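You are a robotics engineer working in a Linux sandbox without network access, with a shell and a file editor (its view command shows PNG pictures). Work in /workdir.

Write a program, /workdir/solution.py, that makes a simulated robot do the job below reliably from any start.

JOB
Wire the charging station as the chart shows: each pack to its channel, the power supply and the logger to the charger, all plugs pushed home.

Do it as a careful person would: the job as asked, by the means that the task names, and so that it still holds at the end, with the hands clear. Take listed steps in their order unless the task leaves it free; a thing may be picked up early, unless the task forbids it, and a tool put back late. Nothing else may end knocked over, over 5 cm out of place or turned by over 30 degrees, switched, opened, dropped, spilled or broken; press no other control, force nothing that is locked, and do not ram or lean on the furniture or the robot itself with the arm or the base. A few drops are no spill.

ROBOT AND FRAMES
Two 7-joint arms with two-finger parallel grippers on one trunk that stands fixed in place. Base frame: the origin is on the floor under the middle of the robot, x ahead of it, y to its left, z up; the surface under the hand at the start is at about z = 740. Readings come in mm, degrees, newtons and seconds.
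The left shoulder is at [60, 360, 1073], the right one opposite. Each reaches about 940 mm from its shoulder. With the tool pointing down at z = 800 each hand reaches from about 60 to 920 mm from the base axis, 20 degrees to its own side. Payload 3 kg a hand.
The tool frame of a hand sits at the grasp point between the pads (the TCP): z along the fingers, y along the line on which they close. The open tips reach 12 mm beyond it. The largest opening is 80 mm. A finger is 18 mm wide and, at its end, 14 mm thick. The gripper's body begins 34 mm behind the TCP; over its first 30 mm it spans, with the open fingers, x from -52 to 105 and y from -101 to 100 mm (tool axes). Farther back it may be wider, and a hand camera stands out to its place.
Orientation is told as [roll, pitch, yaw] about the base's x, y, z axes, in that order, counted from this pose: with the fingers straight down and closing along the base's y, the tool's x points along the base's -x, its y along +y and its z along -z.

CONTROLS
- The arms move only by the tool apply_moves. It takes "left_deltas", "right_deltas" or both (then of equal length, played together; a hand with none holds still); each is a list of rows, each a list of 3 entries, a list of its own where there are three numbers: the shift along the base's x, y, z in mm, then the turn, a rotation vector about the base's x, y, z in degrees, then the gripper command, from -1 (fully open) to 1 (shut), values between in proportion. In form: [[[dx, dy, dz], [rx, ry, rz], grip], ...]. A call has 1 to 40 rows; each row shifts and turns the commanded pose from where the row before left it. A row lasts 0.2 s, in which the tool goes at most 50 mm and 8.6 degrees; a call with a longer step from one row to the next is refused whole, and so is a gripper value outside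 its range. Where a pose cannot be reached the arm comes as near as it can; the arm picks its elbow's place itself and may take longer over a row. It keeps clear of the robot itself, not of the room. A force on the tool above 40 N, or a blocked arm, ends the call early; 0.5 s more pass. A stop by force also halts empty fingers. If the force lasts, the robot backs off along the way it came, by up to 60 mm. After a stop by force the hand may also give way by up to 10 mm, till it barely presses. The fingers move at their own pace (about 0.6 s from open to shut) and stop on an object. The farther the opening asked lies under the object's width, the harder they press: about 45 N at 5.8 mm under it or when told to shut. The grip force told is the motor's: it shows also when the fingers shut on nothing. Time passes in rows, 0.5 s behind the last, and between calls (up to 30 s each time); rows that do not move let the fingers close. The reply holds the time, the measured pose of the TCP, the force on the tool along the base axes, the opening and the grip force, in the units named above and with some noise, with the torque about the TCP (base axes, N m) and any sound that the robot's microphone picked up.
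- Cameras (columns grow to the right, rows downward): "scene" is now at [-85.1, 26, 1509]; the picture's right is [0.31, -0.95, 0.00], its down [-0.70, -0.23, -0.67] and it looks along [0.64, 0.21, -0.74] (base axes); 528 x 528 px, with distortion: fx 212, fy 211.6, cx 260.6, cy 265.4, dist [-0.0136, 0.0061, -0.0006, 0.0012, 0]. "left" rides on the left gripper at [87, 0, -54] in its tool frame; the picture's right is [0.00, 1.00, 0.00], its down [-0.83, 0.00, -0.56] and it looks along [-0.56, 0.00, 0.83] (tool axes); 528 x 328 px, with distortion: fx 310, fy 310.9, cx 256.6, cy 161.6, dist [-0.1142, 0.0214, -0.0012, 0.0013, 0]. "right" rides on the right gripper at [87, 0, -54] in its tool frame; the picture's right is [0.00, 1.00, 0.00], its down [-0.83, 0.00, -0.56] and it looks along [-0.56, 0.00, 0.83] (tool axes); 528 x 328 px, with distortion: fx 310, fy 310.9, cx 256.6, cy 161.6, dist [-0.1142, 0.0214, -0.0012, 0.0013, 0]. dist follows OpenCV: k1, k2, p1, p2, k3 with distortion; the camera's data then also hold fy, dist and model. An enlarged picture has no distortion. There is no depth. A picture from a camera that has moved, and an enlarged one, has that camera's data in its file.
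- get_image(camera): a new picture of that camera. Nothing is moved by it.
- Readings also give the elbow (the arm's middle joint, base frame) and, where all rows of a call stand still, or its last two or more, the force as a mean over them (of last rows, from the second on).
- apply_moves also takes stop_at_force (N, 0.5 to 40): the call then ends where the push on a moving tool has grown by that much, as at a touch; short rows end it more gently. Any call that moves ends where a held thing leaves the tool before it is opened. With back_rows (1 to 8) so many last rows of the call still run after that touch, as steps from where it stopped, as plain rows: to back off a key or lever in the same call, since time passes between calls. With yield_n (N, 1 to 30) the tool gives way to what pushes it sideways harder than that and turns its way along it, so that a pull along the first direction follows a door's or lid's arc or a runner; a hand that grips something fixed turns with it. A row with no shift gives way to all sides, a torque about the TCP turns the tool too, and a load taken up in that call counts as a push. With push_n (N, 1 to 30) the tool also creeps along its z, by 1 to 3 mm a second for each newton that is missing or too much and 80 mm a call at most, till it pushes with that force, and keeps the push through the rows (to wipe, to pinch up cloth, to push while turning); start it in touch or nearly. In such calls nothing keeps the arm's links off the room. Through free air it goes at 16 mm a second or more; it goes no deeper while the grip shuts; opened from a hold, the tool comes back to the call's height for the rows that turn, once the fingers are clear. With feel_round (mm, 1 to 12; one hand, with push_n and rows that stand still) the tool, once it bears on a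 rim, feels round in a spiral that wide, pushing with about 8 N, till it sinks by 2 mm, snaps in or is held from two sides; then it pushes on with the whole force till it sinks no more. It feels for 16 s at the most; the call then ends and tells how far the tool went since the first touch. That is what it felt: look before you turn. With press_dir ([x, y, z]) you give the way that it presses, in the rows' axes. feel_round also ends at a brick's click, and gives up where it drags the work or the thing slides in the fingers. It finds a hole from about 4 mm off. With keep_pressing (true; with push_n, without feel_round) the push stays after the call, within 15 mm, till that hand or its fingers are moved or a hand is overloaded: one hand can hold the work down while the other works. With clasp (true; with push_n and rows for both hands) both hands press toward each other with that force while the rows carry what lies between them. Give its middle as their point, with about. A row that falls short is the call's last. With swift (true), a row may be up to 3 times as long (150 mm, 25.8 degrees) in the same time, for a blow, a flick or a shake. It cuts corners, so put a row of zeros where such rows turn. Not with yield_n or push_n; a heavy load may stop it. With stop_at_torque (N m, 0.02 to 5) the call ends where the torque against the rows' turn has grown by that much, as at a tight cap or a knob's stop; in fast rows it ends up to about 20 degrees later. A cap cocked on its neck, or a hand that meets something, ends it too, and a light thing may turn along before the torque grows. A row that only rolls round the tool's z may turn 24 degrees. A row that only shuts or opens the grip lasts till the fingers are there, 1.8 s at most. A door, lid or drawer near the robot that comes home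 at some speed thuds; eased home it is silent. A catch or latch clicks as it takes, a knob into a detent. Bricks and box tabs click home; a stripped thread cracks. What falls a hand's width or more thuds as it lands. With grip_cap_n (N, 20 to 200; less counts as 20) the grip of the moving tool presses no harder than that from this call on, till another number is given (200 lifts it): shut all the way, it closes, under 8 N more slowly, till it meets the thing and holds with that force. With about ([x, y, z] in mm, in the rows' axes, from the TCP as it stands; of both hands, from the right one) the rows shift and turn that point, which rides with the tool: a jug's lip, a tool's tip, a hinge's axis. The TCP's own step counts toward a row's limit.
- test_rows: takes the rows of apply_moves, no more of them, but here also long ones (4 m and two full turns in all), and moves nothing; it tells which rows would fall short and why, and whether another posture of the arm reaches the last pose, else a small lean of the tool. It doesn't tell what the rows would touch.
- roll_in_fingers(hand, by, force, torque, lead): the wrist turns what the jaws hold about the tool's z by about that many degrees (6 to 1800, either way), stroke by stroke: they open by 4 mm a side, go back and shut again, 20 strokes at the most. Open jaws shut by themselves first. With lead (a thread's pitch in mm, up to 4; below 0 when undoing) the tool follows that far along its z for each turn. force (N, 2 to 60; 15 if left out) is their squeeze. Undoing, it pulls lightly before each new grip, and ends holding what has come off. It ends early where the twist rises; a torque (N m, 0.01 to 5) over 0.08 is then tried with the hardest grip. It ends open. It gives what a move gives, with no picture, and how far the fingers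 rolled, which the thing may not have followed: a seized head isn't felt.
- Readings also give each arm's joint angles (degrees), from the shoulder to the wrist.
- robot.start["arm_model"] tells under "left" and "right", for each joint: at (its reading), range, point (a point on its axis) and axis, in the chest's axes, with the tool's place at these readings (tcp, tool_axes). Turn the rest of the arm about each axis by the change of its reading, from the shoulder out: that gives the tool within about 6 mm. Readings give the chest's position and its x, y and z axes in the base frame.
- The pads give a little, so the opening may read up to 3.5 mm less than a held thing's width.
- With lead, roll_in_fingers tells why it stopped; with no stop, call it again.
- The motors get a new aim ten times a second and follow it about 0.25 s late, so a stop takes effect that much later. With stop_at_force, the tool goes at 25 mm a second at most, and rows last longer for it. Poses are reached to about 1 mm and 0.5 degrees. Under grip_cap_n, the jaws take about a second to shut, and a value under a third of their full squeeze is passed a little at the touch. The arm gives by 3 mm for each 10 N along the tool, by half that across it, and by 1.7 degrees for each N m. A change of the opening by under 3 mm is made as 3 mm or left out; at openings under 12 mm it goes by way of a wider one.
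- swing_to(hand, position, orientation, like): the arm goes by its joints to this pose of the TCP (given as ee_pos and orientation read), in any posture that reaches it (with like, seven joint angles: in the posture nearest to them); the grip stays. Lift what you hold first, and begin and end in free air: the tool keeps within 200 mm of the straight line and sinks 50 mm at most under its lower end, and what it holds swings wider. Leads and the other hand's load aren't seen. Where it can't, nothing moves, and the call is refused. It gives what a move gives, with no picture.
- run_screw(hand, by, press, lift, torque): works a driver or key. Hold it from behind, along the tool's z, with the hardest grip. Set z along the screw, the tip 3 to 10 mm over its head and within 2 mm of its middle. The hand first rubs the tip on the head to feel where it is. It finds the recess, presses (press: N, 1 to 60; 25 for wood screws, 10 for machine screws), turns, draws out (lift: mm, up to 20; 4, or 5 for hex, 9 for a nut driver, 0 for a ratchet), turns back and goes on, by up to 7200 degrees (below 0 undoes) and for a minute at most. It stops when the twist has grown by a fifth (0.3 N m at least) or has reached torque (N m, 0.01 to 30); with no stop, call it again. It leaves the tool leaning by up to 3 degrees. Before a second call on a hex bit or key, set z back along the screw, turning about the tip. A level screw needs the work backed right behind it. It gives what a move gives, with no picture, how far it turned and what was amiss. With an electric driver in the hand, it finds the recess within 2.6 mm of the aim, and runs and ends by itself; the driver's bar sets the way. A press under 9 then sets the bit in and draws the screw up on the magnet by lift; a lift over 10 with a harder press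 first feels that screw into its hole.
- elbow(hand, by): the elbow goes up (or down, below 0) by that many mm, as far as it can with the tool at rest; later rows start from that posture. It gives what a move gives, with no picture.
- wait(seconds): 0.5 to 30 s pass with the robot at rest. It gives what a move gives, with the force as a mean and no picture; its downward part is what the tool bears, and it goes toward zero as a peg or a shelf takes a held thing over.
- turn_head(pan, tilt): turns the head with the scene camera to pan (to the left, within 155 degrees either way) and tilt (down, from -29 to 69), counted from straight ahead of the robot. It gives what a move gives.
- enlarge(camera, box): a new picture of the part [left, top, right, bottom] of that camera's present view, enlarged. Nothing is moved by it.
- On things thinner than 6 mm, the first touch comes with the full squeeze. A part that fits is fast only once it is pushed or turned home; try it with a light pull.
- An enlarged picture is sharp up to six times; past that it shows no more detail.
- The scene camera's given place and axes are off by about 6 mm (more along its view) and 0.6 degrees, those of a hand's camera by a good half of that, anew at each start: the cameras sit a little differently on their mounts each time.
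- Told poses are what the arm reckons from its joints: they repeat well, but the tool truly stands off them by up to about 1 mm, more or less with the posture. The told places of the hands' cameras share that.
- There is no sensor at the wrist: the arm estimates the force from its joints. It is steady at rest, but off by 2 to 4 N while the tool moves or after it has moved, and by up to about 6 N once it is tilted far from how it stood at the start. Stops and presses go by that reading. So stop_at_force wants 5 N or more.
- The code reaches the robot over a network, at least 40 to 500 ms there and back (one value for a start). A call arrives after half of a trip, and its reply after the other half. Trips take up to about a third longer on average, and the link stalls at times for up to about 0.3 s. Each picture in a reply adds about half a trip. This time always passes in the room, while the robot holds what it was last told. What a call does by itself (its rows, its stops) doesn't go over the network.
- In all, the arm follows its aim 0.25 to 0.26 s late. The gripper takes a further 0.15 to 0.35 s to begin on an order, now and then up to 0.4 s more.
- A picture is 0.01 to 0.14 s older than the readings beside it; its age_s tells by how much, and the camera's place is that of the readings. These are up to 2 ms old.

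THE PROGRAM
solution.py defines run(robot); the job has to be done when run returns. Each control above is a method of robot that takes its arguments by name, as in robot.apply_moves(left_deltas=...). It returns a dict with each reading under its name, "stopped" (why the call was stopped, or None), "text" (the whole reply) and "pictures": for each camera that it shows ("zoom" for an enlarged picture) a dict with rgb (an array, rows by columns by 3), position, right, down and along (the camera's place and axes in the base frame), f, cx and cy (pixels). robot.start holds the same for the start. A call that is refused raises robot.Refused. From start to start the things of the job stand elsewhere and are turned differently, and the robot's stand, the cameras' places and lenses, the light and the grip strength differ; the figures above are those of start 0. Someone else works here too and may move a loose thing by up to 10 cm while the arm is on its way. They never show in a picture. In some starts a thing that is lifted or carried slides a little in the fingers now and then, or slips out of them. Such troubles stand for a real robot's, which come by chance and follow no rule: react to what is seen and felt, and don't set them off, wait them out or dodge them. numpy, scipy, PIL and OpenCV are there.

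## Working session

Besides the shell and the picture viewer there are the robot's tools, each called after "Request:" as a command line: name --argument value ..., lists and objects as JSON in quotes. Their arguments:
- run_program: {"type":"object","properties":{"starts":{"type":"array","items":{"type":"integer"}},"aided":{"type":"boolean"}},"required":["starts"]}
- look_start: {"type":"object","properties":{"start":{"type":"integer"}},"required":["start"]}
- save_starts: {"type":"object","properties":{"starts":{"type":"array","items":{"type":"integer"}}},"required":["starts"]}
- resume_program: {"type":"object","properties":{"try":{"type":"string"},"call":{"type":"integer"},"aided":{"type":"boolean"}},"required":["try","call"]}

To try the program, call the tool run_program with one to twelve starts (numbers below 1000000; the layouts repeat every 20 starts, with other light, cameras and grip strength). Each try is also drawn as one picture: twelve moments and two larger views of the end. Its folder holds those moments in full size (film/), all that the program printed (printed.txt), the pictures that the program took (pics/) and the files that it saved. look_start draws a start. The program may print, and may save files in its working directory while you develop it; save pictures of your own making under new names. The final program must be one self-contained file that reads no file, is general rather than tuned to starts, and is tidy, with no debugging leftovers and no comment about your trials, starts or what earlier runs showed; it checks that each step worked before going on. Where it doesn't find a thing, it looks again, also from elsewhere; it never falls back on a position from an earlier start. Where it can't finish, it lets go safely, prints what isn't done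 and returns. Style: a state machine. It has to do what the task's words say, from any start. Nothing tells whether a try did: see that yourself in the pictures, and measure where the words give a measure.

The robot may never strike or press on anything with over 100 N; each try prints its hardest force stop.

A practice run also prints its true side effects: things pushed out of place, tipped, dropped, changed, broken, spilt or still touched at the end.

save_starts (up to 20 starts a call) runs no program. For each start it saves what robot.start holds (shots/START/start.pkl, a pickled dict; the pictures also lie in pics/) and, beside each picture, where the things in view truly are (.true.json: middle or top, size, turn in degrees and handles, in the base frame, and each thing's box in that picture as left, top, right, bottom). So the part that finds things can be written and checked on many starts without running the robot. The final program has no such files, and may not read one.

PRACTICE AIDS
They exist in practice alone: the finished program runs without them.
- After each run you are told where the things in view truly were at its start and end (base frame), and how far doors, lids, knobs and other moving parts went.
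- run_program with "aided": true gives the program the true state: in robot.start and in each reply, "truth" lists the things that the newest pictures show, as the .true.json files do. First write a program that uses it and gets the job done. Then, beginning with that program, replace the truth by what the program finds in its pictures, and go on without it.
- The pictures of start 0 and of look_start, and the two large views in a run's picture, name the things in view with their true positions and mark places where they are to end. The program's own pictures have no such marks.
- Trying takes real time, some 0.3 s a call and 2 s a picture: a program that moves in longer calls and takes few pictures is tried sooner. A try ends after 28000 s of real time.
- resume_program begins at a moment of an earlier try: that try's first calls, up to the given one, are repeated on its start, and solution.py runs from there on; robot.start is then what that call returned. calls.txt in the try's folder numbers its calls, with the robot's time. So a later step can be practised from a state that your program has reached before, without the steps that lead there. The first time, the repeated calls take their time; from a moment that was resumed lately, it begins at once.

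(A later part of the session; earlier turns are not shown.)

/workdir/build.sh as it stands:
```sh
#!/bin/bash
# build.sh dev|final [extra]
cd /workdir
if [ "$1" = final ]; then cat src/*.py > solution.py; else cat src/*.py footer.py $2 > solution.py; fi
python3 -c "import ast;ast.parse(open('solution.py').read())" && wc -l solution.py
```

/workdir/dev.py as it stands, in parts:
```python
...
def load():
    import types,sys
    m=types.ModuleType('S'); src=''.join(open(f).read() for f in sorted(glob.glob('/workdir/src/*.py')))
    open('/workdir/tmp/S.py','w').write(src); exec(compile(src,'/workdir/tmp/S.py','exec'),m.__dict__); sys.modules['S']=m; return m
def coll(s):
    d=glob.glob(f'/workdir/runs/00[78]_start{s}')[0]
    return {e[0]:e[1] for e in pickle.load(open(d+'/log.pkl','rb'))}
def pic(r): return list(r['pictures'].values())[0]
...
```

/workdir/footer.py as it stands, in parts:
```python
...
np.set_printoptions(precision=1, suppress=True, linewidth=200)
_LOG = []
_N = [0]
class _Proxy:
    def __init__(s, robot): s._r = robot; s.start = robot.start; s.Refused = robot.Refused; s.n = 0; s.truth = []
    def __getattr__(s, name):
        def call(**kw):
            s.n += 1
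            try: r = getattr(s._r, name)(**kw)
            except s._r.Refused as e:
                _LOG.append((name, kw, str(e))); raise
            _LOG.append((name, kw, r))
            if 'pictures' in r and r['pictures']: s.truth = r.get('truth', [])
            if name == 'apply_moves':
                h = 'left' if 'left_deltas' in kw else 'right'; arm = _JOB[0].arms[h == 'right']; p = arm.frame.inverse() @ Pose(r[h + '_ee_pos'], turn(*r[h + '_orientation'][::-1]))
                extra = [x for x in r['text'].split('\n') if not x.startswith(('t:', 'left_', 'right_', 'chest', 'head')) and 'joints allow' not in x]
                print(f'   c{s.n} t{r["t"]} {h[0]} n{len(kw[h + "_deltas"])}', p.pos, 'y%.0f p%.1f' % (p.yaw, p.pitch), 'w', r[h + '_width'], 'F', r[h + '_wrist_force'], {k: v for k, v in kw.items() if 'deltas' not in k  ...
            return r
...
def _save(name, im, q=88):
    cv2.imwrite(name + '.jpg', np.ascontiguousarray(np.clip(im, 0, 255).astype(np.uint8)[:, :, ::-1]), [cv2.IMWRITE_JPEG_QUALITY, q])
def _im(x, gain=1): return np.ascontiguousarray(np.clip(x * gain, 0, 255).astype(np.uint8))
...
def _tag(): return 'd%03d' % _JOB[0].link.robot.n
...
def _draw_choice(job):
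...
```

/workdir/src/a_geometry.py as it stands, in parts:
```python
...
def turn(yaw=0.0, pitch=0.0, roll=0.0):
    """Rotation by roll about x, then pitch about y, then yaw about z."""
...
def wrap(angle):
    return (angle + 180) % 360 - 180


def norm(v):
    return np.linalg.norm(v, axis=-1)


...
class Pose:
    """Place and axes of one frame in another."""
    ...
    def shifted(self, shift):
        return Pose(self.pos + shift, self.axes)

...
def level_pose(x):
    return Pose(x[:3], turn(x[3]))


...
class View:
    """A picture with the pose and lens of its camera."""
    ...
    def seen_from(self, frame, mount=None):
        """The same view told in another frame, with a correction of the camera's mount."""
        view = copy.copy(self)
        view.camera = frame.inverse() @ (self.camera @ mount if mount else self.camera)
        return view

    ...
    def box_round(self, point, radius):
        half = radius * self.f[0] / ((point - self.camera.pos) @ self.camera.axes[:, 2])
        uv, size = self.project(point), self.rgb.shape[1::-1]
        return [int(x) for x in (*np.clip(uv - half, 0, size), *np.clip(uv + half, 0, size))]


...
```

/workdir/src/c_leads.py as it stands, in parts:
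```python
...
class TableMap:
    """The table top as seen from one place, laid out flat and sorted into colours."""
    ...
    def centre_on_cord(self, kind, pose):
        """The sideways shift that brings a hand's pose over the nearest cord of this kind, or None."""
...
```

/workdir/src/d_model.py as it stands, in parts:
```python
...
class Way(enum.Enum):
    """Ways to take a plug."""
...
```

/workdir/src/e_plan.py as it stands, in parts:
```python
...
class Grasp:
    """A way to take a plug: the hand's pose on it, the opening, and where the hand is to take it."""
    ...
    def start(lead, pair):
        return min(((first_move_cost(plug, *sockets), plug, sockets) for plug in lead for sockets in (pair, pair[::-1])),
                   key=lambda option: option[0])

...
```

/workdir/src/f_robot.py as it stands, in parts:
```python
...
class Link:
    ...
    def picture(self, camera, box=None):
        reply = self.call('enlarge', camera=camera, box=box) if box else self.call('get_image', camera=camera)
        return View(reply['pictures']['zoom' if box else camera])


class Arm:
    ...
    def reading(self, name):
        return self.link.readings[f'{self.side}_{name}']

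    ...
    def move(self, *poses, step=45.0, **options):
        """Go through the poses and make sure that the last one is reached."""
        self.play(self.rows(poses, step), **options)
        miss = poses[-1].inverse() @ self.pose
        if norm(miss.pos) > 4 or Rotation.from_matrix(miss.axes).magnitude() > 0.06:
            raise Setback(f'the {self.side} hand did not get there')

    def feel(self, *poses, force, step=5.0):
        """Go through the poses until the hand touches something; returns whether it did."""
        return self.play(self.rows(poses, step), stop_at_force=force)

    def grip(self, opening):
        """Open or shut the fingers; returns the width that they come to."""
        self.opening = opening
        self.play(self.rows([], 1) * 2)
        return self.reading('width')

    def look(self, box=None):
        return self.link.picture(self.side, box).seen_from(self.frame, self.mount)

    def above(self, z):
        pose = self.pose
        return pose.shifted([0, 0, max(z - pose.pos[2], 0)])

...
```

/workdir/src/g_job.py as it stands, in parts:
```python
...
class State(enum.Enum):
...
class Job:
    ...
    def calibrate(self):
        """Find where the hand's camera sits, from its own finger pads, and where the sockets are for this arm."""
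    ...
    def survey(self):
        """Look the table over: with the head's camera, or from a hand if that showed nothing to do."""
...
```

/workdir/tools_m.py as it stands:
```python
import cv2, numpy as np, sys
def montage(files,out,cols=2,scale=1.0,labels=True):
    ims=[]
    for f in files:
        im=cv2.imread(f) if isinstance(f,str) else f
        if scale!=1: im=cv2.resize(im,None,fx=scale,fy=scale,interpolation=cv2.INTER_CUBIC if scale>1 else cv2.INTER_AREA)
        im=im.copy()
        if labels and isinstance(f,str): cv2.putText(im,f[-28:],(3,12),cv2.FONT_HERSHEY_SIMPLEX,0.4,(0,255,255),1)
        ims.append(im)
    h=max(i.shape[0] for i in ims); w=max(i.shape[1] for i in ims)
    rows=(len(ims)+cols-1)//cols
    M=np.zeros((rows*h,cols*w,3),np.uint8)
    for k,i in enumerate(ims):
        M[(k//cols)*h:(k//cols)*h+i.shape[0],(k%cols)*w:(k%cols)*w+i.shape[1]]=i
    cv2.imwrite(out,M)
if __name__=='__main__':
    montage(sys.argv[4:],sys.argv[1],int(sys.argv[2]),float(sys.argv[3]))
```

View /workdir/tmp/a.png

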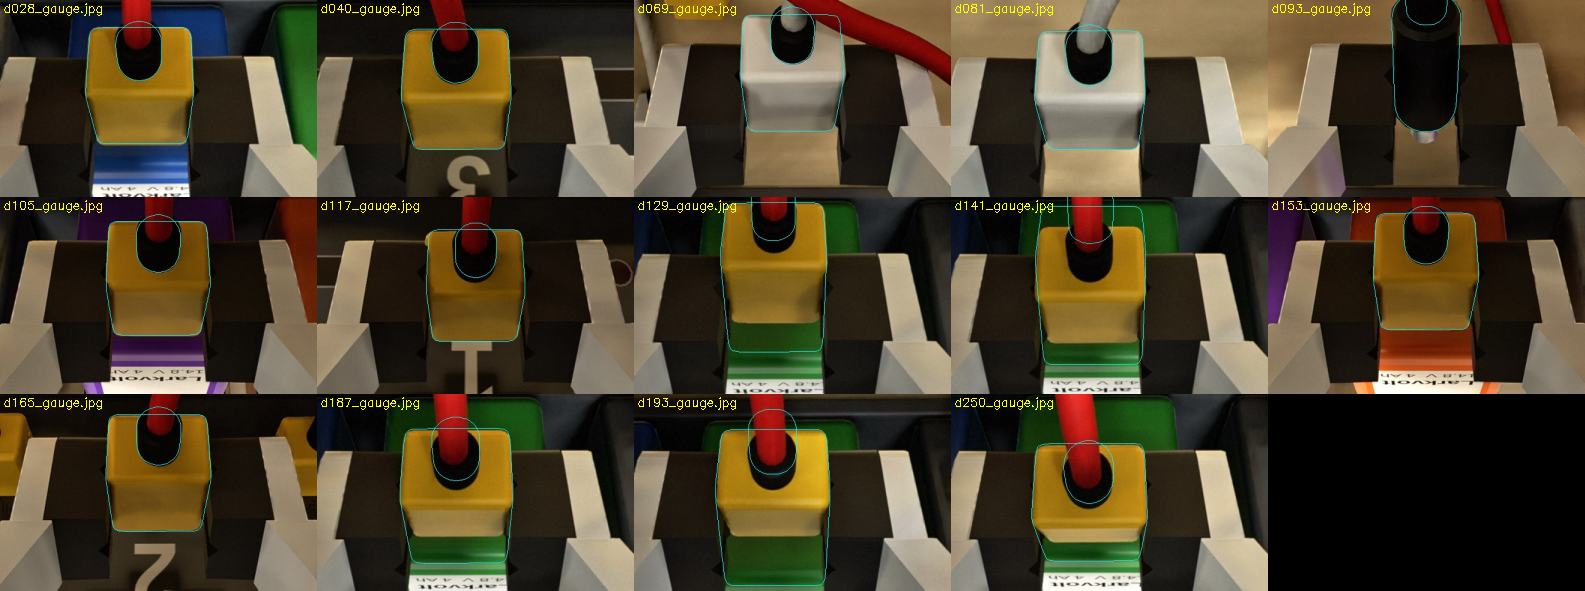

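```bash
cd /workdir/runs/009_start30; python3 ../../tools_m.py /workdir/tmp/a.png 3 0.66 $(ls d*_survey.jpg | head -18);  cd ../009_start25; python3 ../../tools_m.py /workdir/tmp/b.png 3 0.66 $(ls d???_survey.jpg | head -6)
```

```text
(no output)
```

View /workdir/tmp/a.png

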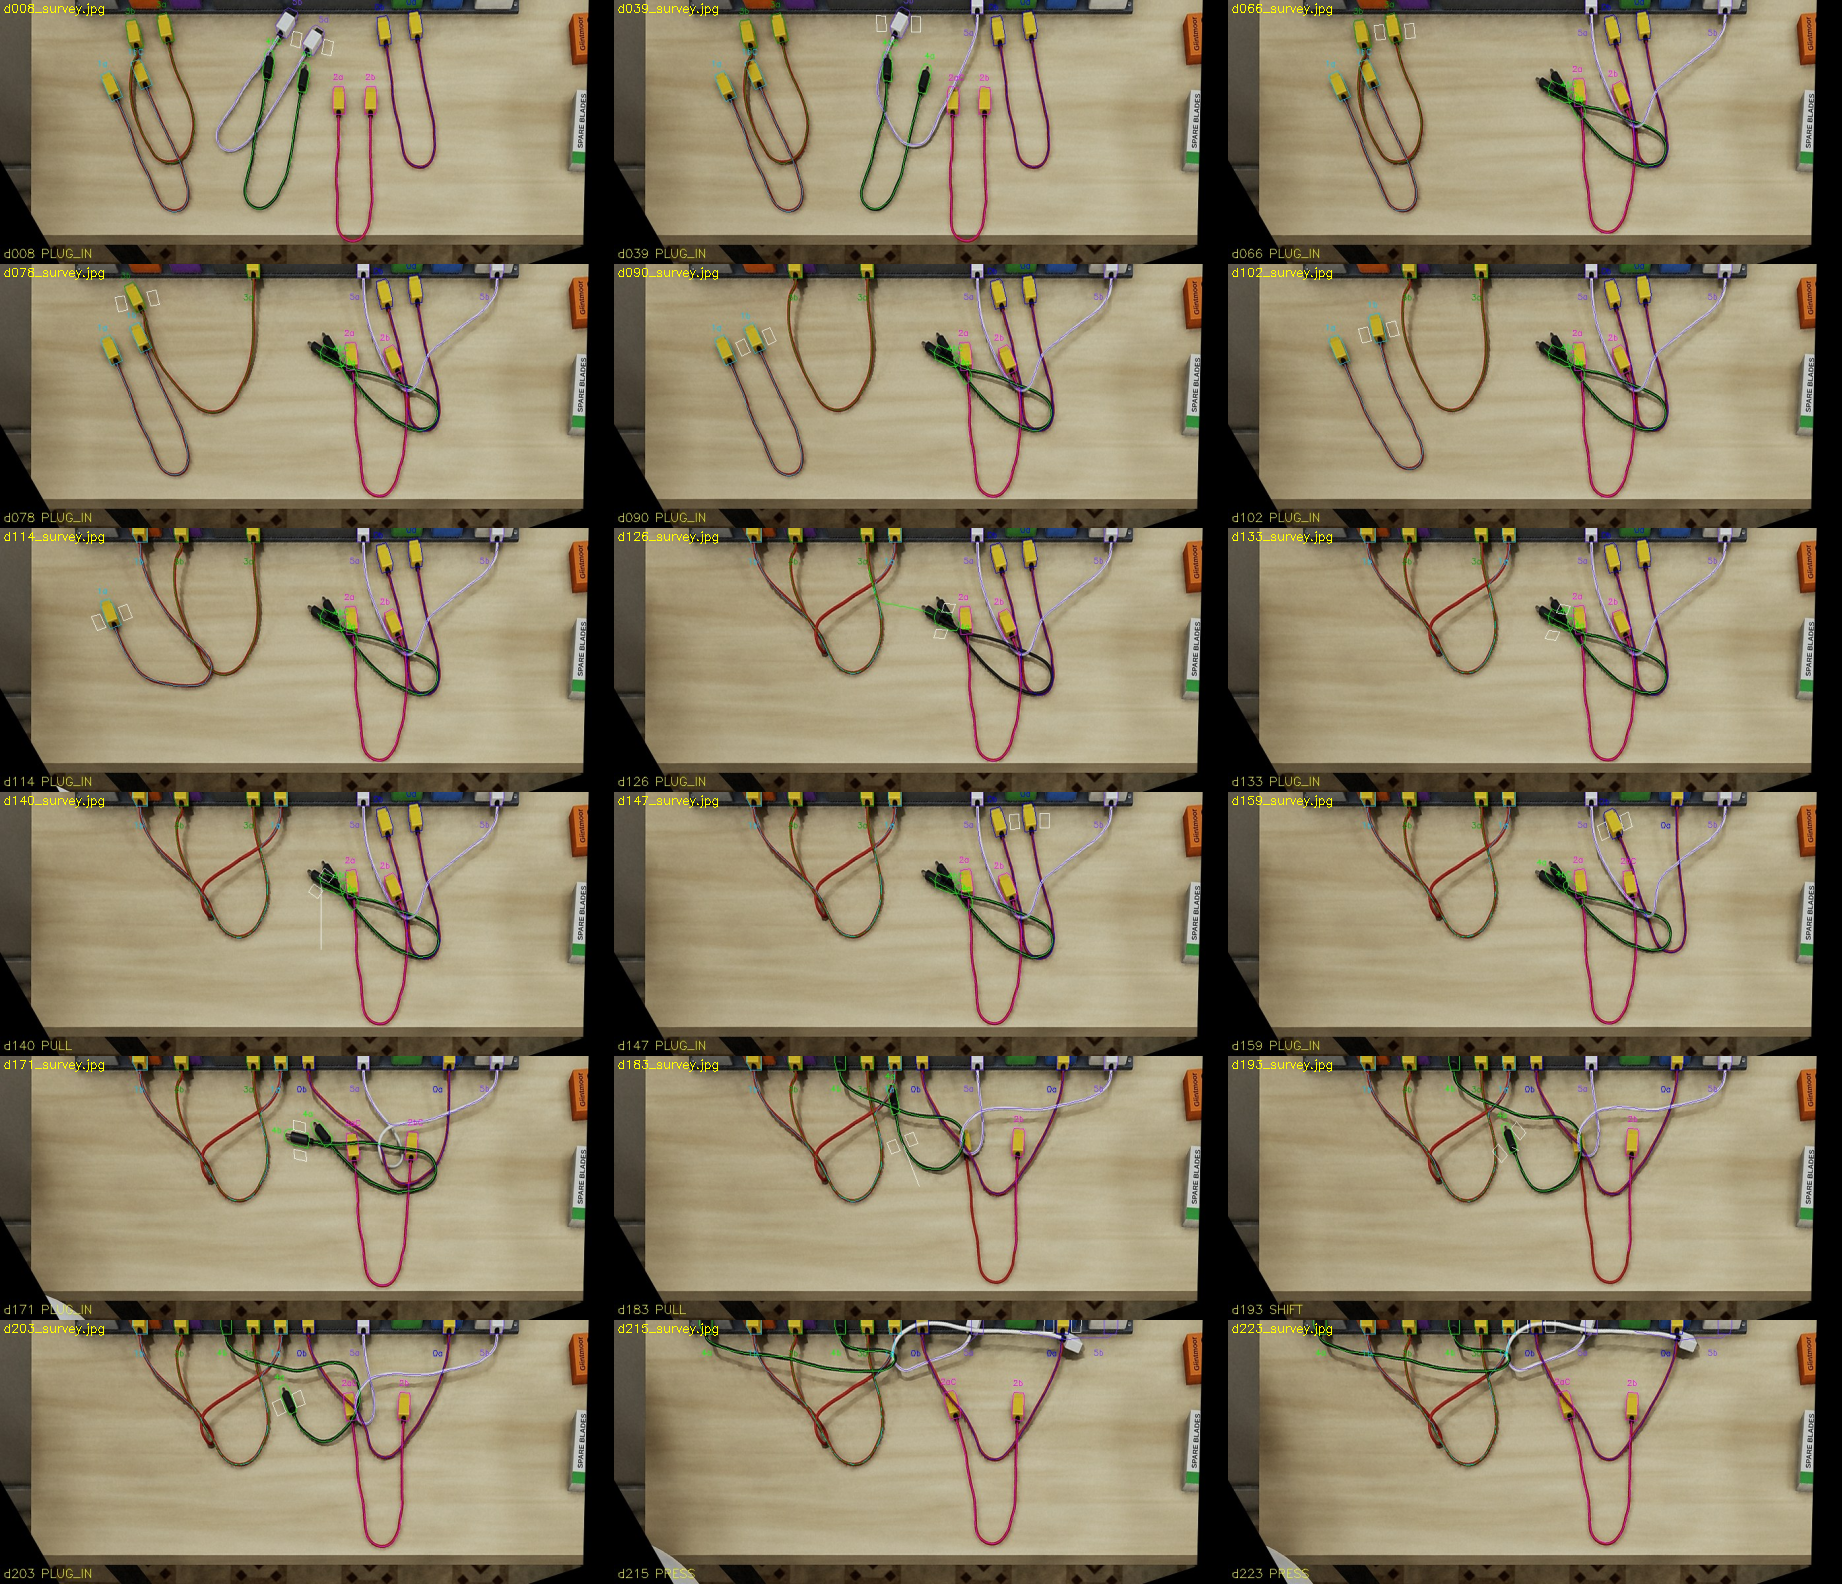

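View /workdir/tmp/b.png

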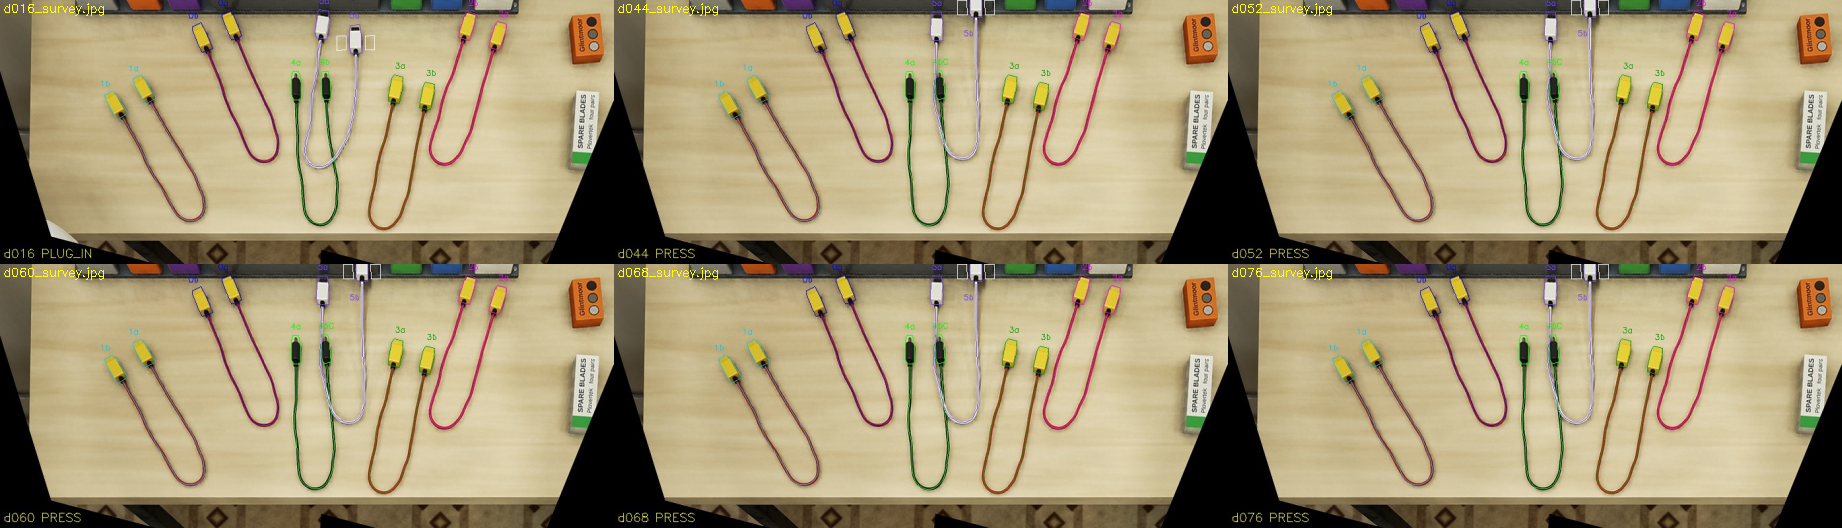

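```bash
cd /workdir; cat dev.py t6.py; ls runs/007_start20 shots/ | head -40
```

```text
import glob,pickle,numpy as np,cv2,time
np.set_printoptions(precision=2,suppress=True,linewidth=170)
def load():
    import types,sys
    m=types.ModuleType('S'); src=''.join(open(f).read() for f in sorted(glob.glob('/workdir/src/*.py')))
    open('/workdir/tmp/S.py','w').write(src); exec(compile(src,'/workdir/tmp/S.py','exec'),m.__dict__); sys.modules['S']=m; return m
def coll(s):
    d=glob.glob(f'/workdir/runs/00[78]_start{s}')[0]
    return {e[0]:e[1] for e in pickle.load(open(d+'/log.pkl','rb'))}
def pic(r): return list(r['pictures'].values())[0]
def save(name,im): cv2.imwrite('/workdir/tmp/'+name,np.clip(im,0,255).astype(np.uint8)[:,:,::-1])
from dev import *
import sys,os,types
os.makedirs('tmp/o',exist_ok=True); 
F=pickle.load(open('tmp/frames.pkl','rb'))
S=types.ModuleType('S'); exec(compile(open('solution.py').read(),'/workdir/solution.py','exec'),S.__dict__)
data={s:coll(s) for s in map(int,sys.argv[1:])}
os.chdir('tmp/o')
for s,L in data.items():
    f=F[s]; fr=S.Pose(f[0],f[1]); vs=[S.View(pic(L[n])).seen_from(fr,S.Pose(f[2],f[3])) for n in('t0','t1')]
    R=types.SimpleNamespace(start={},Refused=Exception); job=S.Job(S._Proxy(R)); S._JOB[0]=job; job.link.robot.n=s
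    for a in job.arms: a.frame=fr
    job.pairs=[(2,4),(1,5),(10,6),(9,7),(0,3),(11,8)]
    t=time.time(); job.table=S.TableMap(vs,(-380,20),(-480,450),1.0)
    for kind in S.PLUG_SIZE:
        st=S.match_plugs(job.table,[p for p in job.plugs if p.kind==kind])
        if st: print('STRAY',kind,[p.pos for p in st])
    S.raise_cords(job.table,job.plugs); t1=time.time()
    job.choose(); print('   time %.1f %.1f'%(t1-t,time.time()-t1), [p.goal for p in job.plugs])
runs/007_start20:
calls.txt
film
film.png
log.pkl
pics
printed.txt
solution.py

shots/:
0
1
10
11
12
13
14
15
16
17
18
19
2
3
4
5
6
7
8
9
```

```bash
cd /workdir; cat > t7.py <<'E'
from dev import *
import sys
S=load(); F=pickle.load(open('tmp/frames.pkl','rb'))
ims=[]
for s in range(20,40):
    L=coll(s); f=F[s]; fr=S.Pose(f[0],f[1]); vs=[S.View(pic(L[n])).seen_from(fr,S.Pose(f[2],f[3])) for n in('t0','t1')]
    T=S.TableMap(vs,(-385,20),(-420,430),0.9); im=np.ascontiguousarray(np.clip(T.rgb*190/np.percentile(T.rgb[...,0],70),0,255).astype(np.uint8))
    cv2.putText(im,'%d x=%.0f y=%.0f'%(s,*fr.pos[:2]),(5,440),0,0.6,(0,255,255),2); ims.append(im[:,:,::-1])
from tools_m import montage
montage(ims[:10],'tmp/a.png',2); montage(ims[10:],'tmp/b.png',2)
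E
python3 t7.py
```

```text
(no output)
```

View /workdir/tmp/a.png

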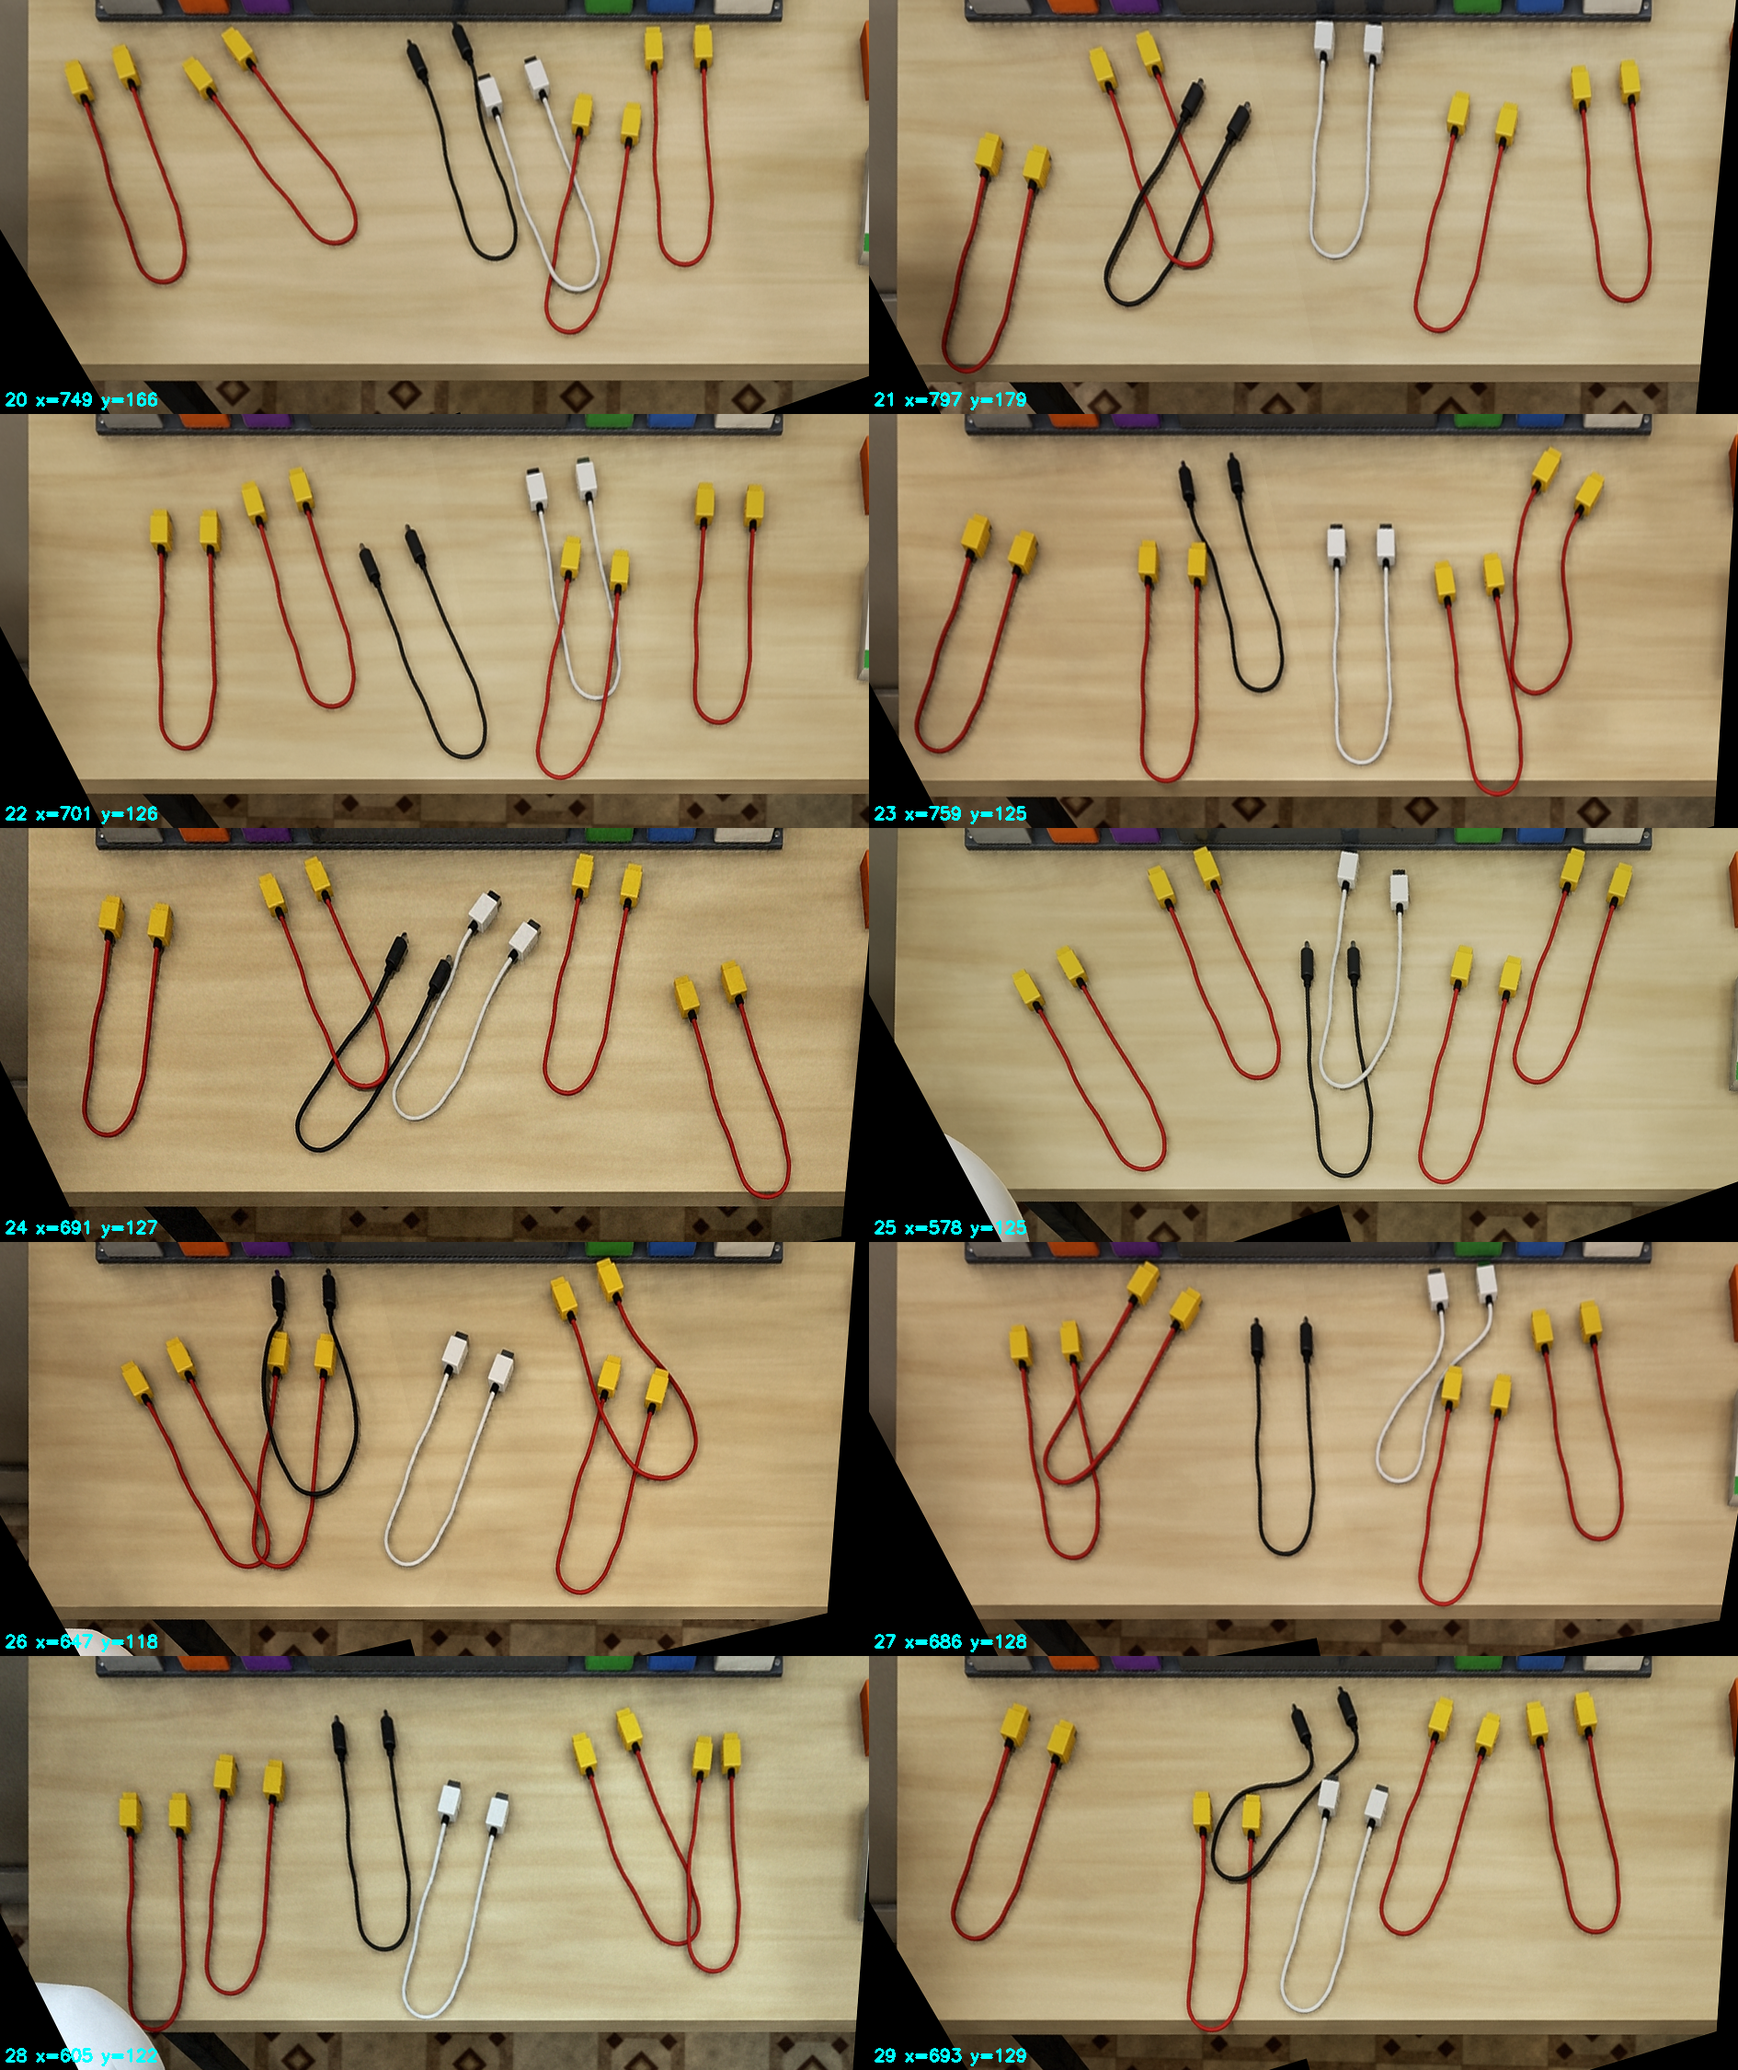

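View /workdir/tmp/b.png

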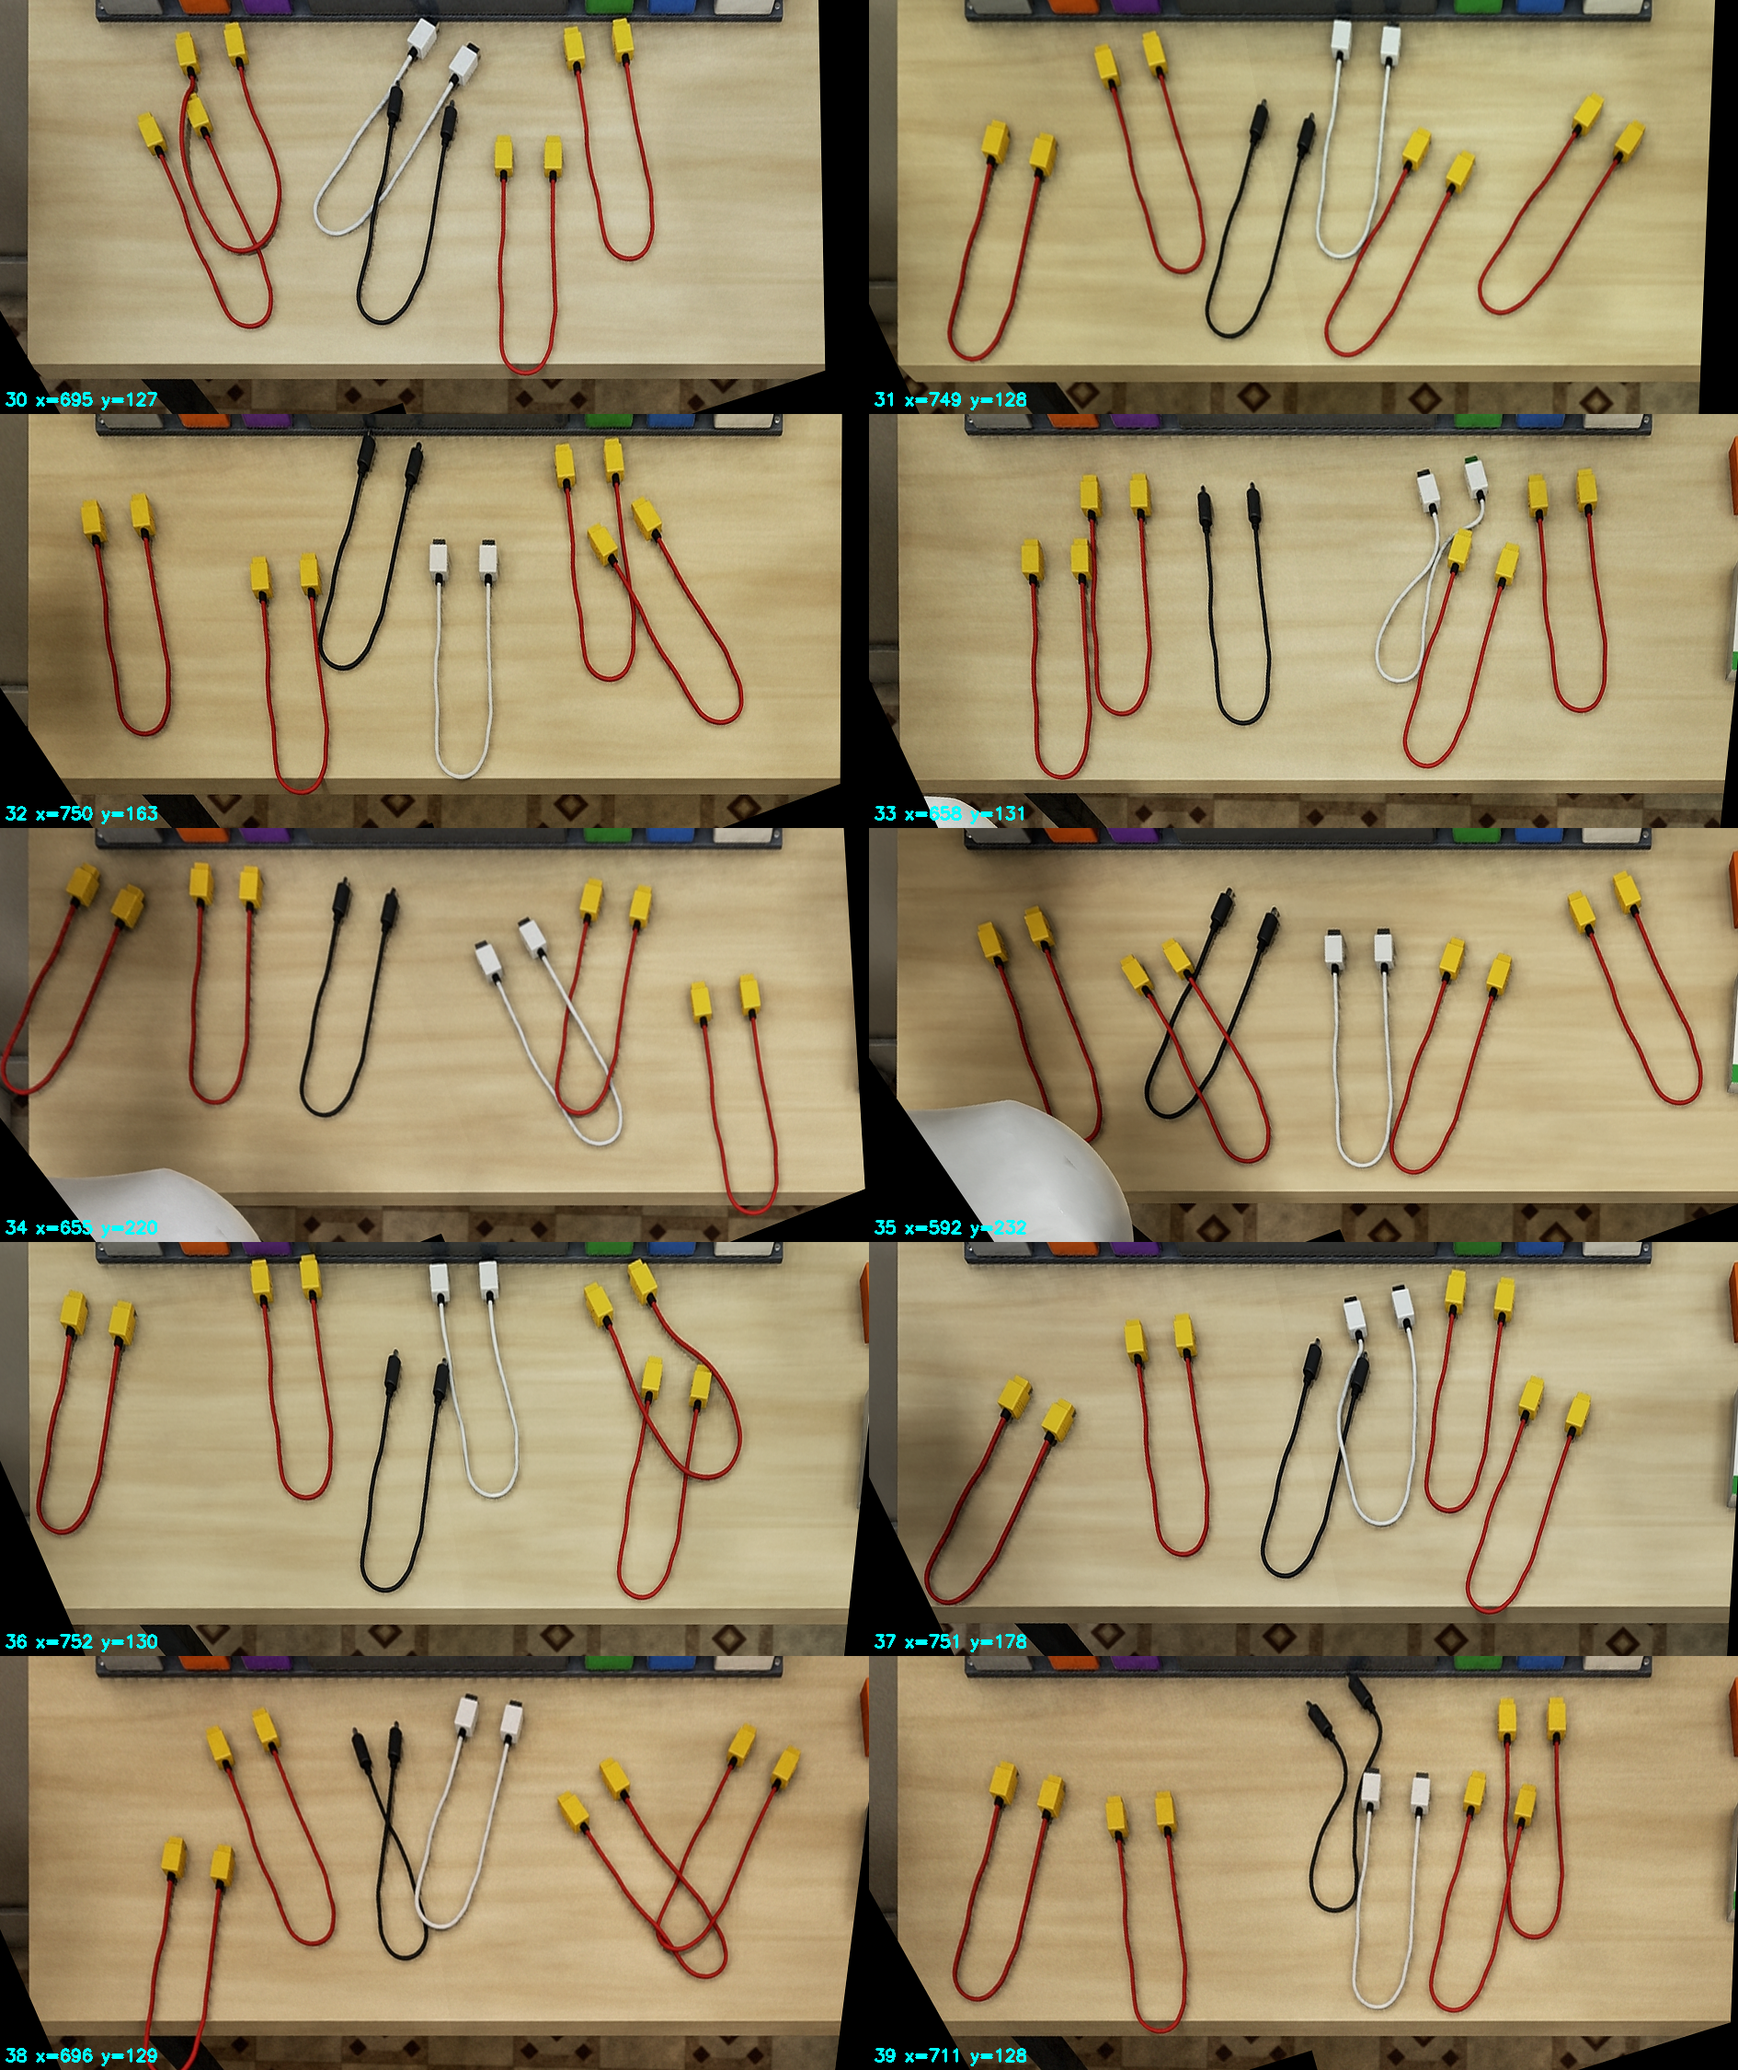

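```bash
cd /workdir; python3 - <<'E'
import pickle
s=pickle.load(open('shots/0/start.pkl','rb'))
for side in ('left','right'):
    m=s['arm_model'][side]
    js=m['joints'] if 'joints' in m else m
    print(side,[ (j['at'],j['range']) for j in js] if isinstance(js,list) else {k:v for k,v in js.items()})
E
cat > x_relay.py <<'E'

_CASES = {749: [(5, -340), (4, 60)], 797: [(4, 60), (5, -330)], 701: [(5, -20), (4, 60)], 691: [(4, 240), (5, 0)], 655: [(5, 0), (4, 60)], 592: [(4, 60), (5, -200)], 695: [(4, 340), (5, -330)], 647: [(4, 350), (5, 40)]}
def _EXTRA(job):
    st = State.FIND_STATION
    while st is not State.CHOOSE: st = getattr(job, st.name.lower())()
    job.grasp = None; _draw_choice(job)
    key = min(_CASES, key=lambda k: abs(k - job.frame.pos[0]) + (50 if (k == 691) != (abs(job.leads[4][0].pose.yaw) > 15 and 680 < job.frame.pos[0] < 700) and k in (691, 695) else 0))
    for n, lane in _CASES[key]:
        plug = job.leads[n][0]
        if not plug.whole: print('not whole'); continue
        cord = plug.cord; i = len(cord) // 2
        axis = (plug.pose.pos + plug.mate.pose.pos) / 2 - cord[i]
        i = i - 8 + np.argmin(cord[i - 8:i + 9] @ axis)
        t = cord[i + 2] - cord[i - 2]; heading = np.degrees(np.arctan2(t[1], t[0]))
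        arm = job.arms[0 if lane > -100 else 1]
        job.grasp = Grasp(plug, Way.PULL, 0, plug.pose, 16); job.grasp.arm = arm
        if not arm.mount: job.calibrate()
        yaw = min((wrap(heading), wrap(heading + 180)), key=abs)
        pose = Pose([*cord[i, :2], 12.4], turn(yaw))
        arm.opening = 16
        print('pinch', pose.pos, yaw, i, len(cord))
        arm.move(arm.above(90), pose.shifted([0, 0, 64]))
        print('   joints', arm.reading('joint angles') if arm.side + '_joint angles' in job.link.readings else '')
        x, y, _ = pose.pos
        near = TableMap([arm.look()], (x - 40, x + 40), (y - 40, y + 40), 0.4); _save(_tag() + '_near', _im(near.rgb))
        shift = near.centre_on_cord(plug.kind, pose); print('shift', shift)
        if shift is not None: pose = pose.shifted(shift)
        arm.feel(pose.shifted([0, 0, 45]), pose.shifted([0, 0, 6]), force=8)
        arm.feel(pose.shifted([0, 0, -5]), force=6, step=1)
        arm.grip(0)
        axis = axis * [1, 1, 0] / norm(axis[:2]); p = arm.pose
        path = [p.shifted(axis * a + [0, 0, z]) for a, z in ((0, 10), (-15, 60), (0, 150), (50, 230), (80, 290))]
        arm.move(*path[:3], step=20)
        sc = job.scene.seen_from(job.frame, job.mount)
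        _save(_tag() + '_lift', job.link.picture('scene', sc.box_round(p.pos + axis * 70 + [0, 0, 100], 220)).rgb)
        arm.move(*path[3:], step=20)
        _save(_tag() + '_hang', job.link.picture('scene', sc.box_round(p.pos + axis * 70 + [0, 0, 100], 220)).rgb)
        R = turn(np.copysign(90, yaw))
        arm.move(Pose([-60, lane, 300], R), step=25)
        _save(_tag() + '_hang', job.link.picture('scene', sc.box_round(np.array([-60, lane, 130.0]), 220)).rgb)
        a = np.radians(np.linspace(0, 90, 10))
        arm.move(*[Pose([-60 - 240 * np.sin(u), lane, 16 + 232 * np.cos(u) ** 1.2], R) for u in a[:-1]], Pose([-300, lane, 16], R), step=20)
        arm.grip(16)
        plug.handled = plug.mate.handled = True
        plug.pose = level_pose([-95, lane + 22, 6, 0]); plug.mate.pose = level_pose([-95, lane - 22, 6, 0])
        job.survey(); job.grasp = None; _draw_choice(job)
E
python3 - <<'E'
import re
s=open('/workdir/footer.py').read()
s=s.replace("_LOG = []\n","_LOG = []\nimport builtins as _b\n_F = []\ndef print(*a, **k):\n    if not _F: _F.append(open('log.txt', 'w'))\n    _b.print(*a, file=_F[0], flush=True)\n    if a and str(a[0]).startswith(('Not done', 'All twelve', 'Could not', 'SUMMARY')): _b.print(*a)\n",1)
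s=s.replace("            s.n += 1\n","            s.n += 1\n            if s.n > 650: raise RuntimeError('call limit')\n",1)
open('/workdir/footer.py','w').write(s)
E
./build.sh dev x_relay.py
```

```text
left {'at': [-17.06, -19.77, 1.96, 144.68, 0.77, 55.03, -15.75], 'range': [[-164.0, 164.0], [-99.0, 99.0], [-164.0, 164.0], [6.0, 174.0], [-164.0, 164.0], [-33.0, 179.0], [-209.0, 119.0]], 'point': [[60.0, 360.0, 0.0], [60.0, 360.0, 0.0], [-42.2, 328.6, 297.4], [32.8, 348.7, 325.3], [381.8, 445.5, 173.1], [381.8, 445.5, 173.1], [466.6, 469.3, 66.1]], 'axis': [[0.0, 0.0, -1.0], [-0.2934, 0.956, 0.0], [0.3233, 0.0992, -0.9411], [-0.2626, 0.9648, 0.0115], [-0.7894, -0.2217, 0.5725], [-0.27, 0.9629, 0.0005], [-0.0007, -0.0007, 1.0]], 'slides': [False, False, False, False, False, False, False], 'tcp': [466.6, 469.4, -33.9], 'tool_axes': [[-1.0, 0.0015, -0.0007], [0.0015, 1.0, 0.0007], [0.0007, 0.0007, -1.0]]}
right {'at': [33.83, 8.71, 4.72, 112.63, -0.83, 58.7, 38.92], 'range': [[-164.0, 164.0], [-99.0, 99.0], [-164.0, 164.0], [6.0, 174.0], [-164.0, 164.0], [-33.0, 179.0], [-209.0, 119.0]], 'point': [[60.0, -360.0, 0.0], [60.0, -360.0, 0.0], [99.7, -333.4, 312.4], [163.5, -282.5, 299.9], [452.8, -50.3, 170.9], [452.8, -50.3, 170.9], [521.2, 5.0, 63.9]], 'axis': [[0.0, 0.0, 1.0], [-0.5568, 0.8307, 0.0], [0.1257, 0.0843, 0.9885], [-0.6225, 0.7825, 0.0125], [0.6646, 0.537, -0.5196], [-0.6284, 0.7779, 0.0001], [-0.0001, 0.0, -1.0]], 'slides': [False, False, False, False, False, False, False], 'tcp': [521.2, 5.0, -36.1], 'tool_axes': [[-1.0, -0.0002, 0.0001], [-0.0002, 1.0, 0.0], [-0.0001, 0.0, -1.0]]}
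1554 solution.py
```

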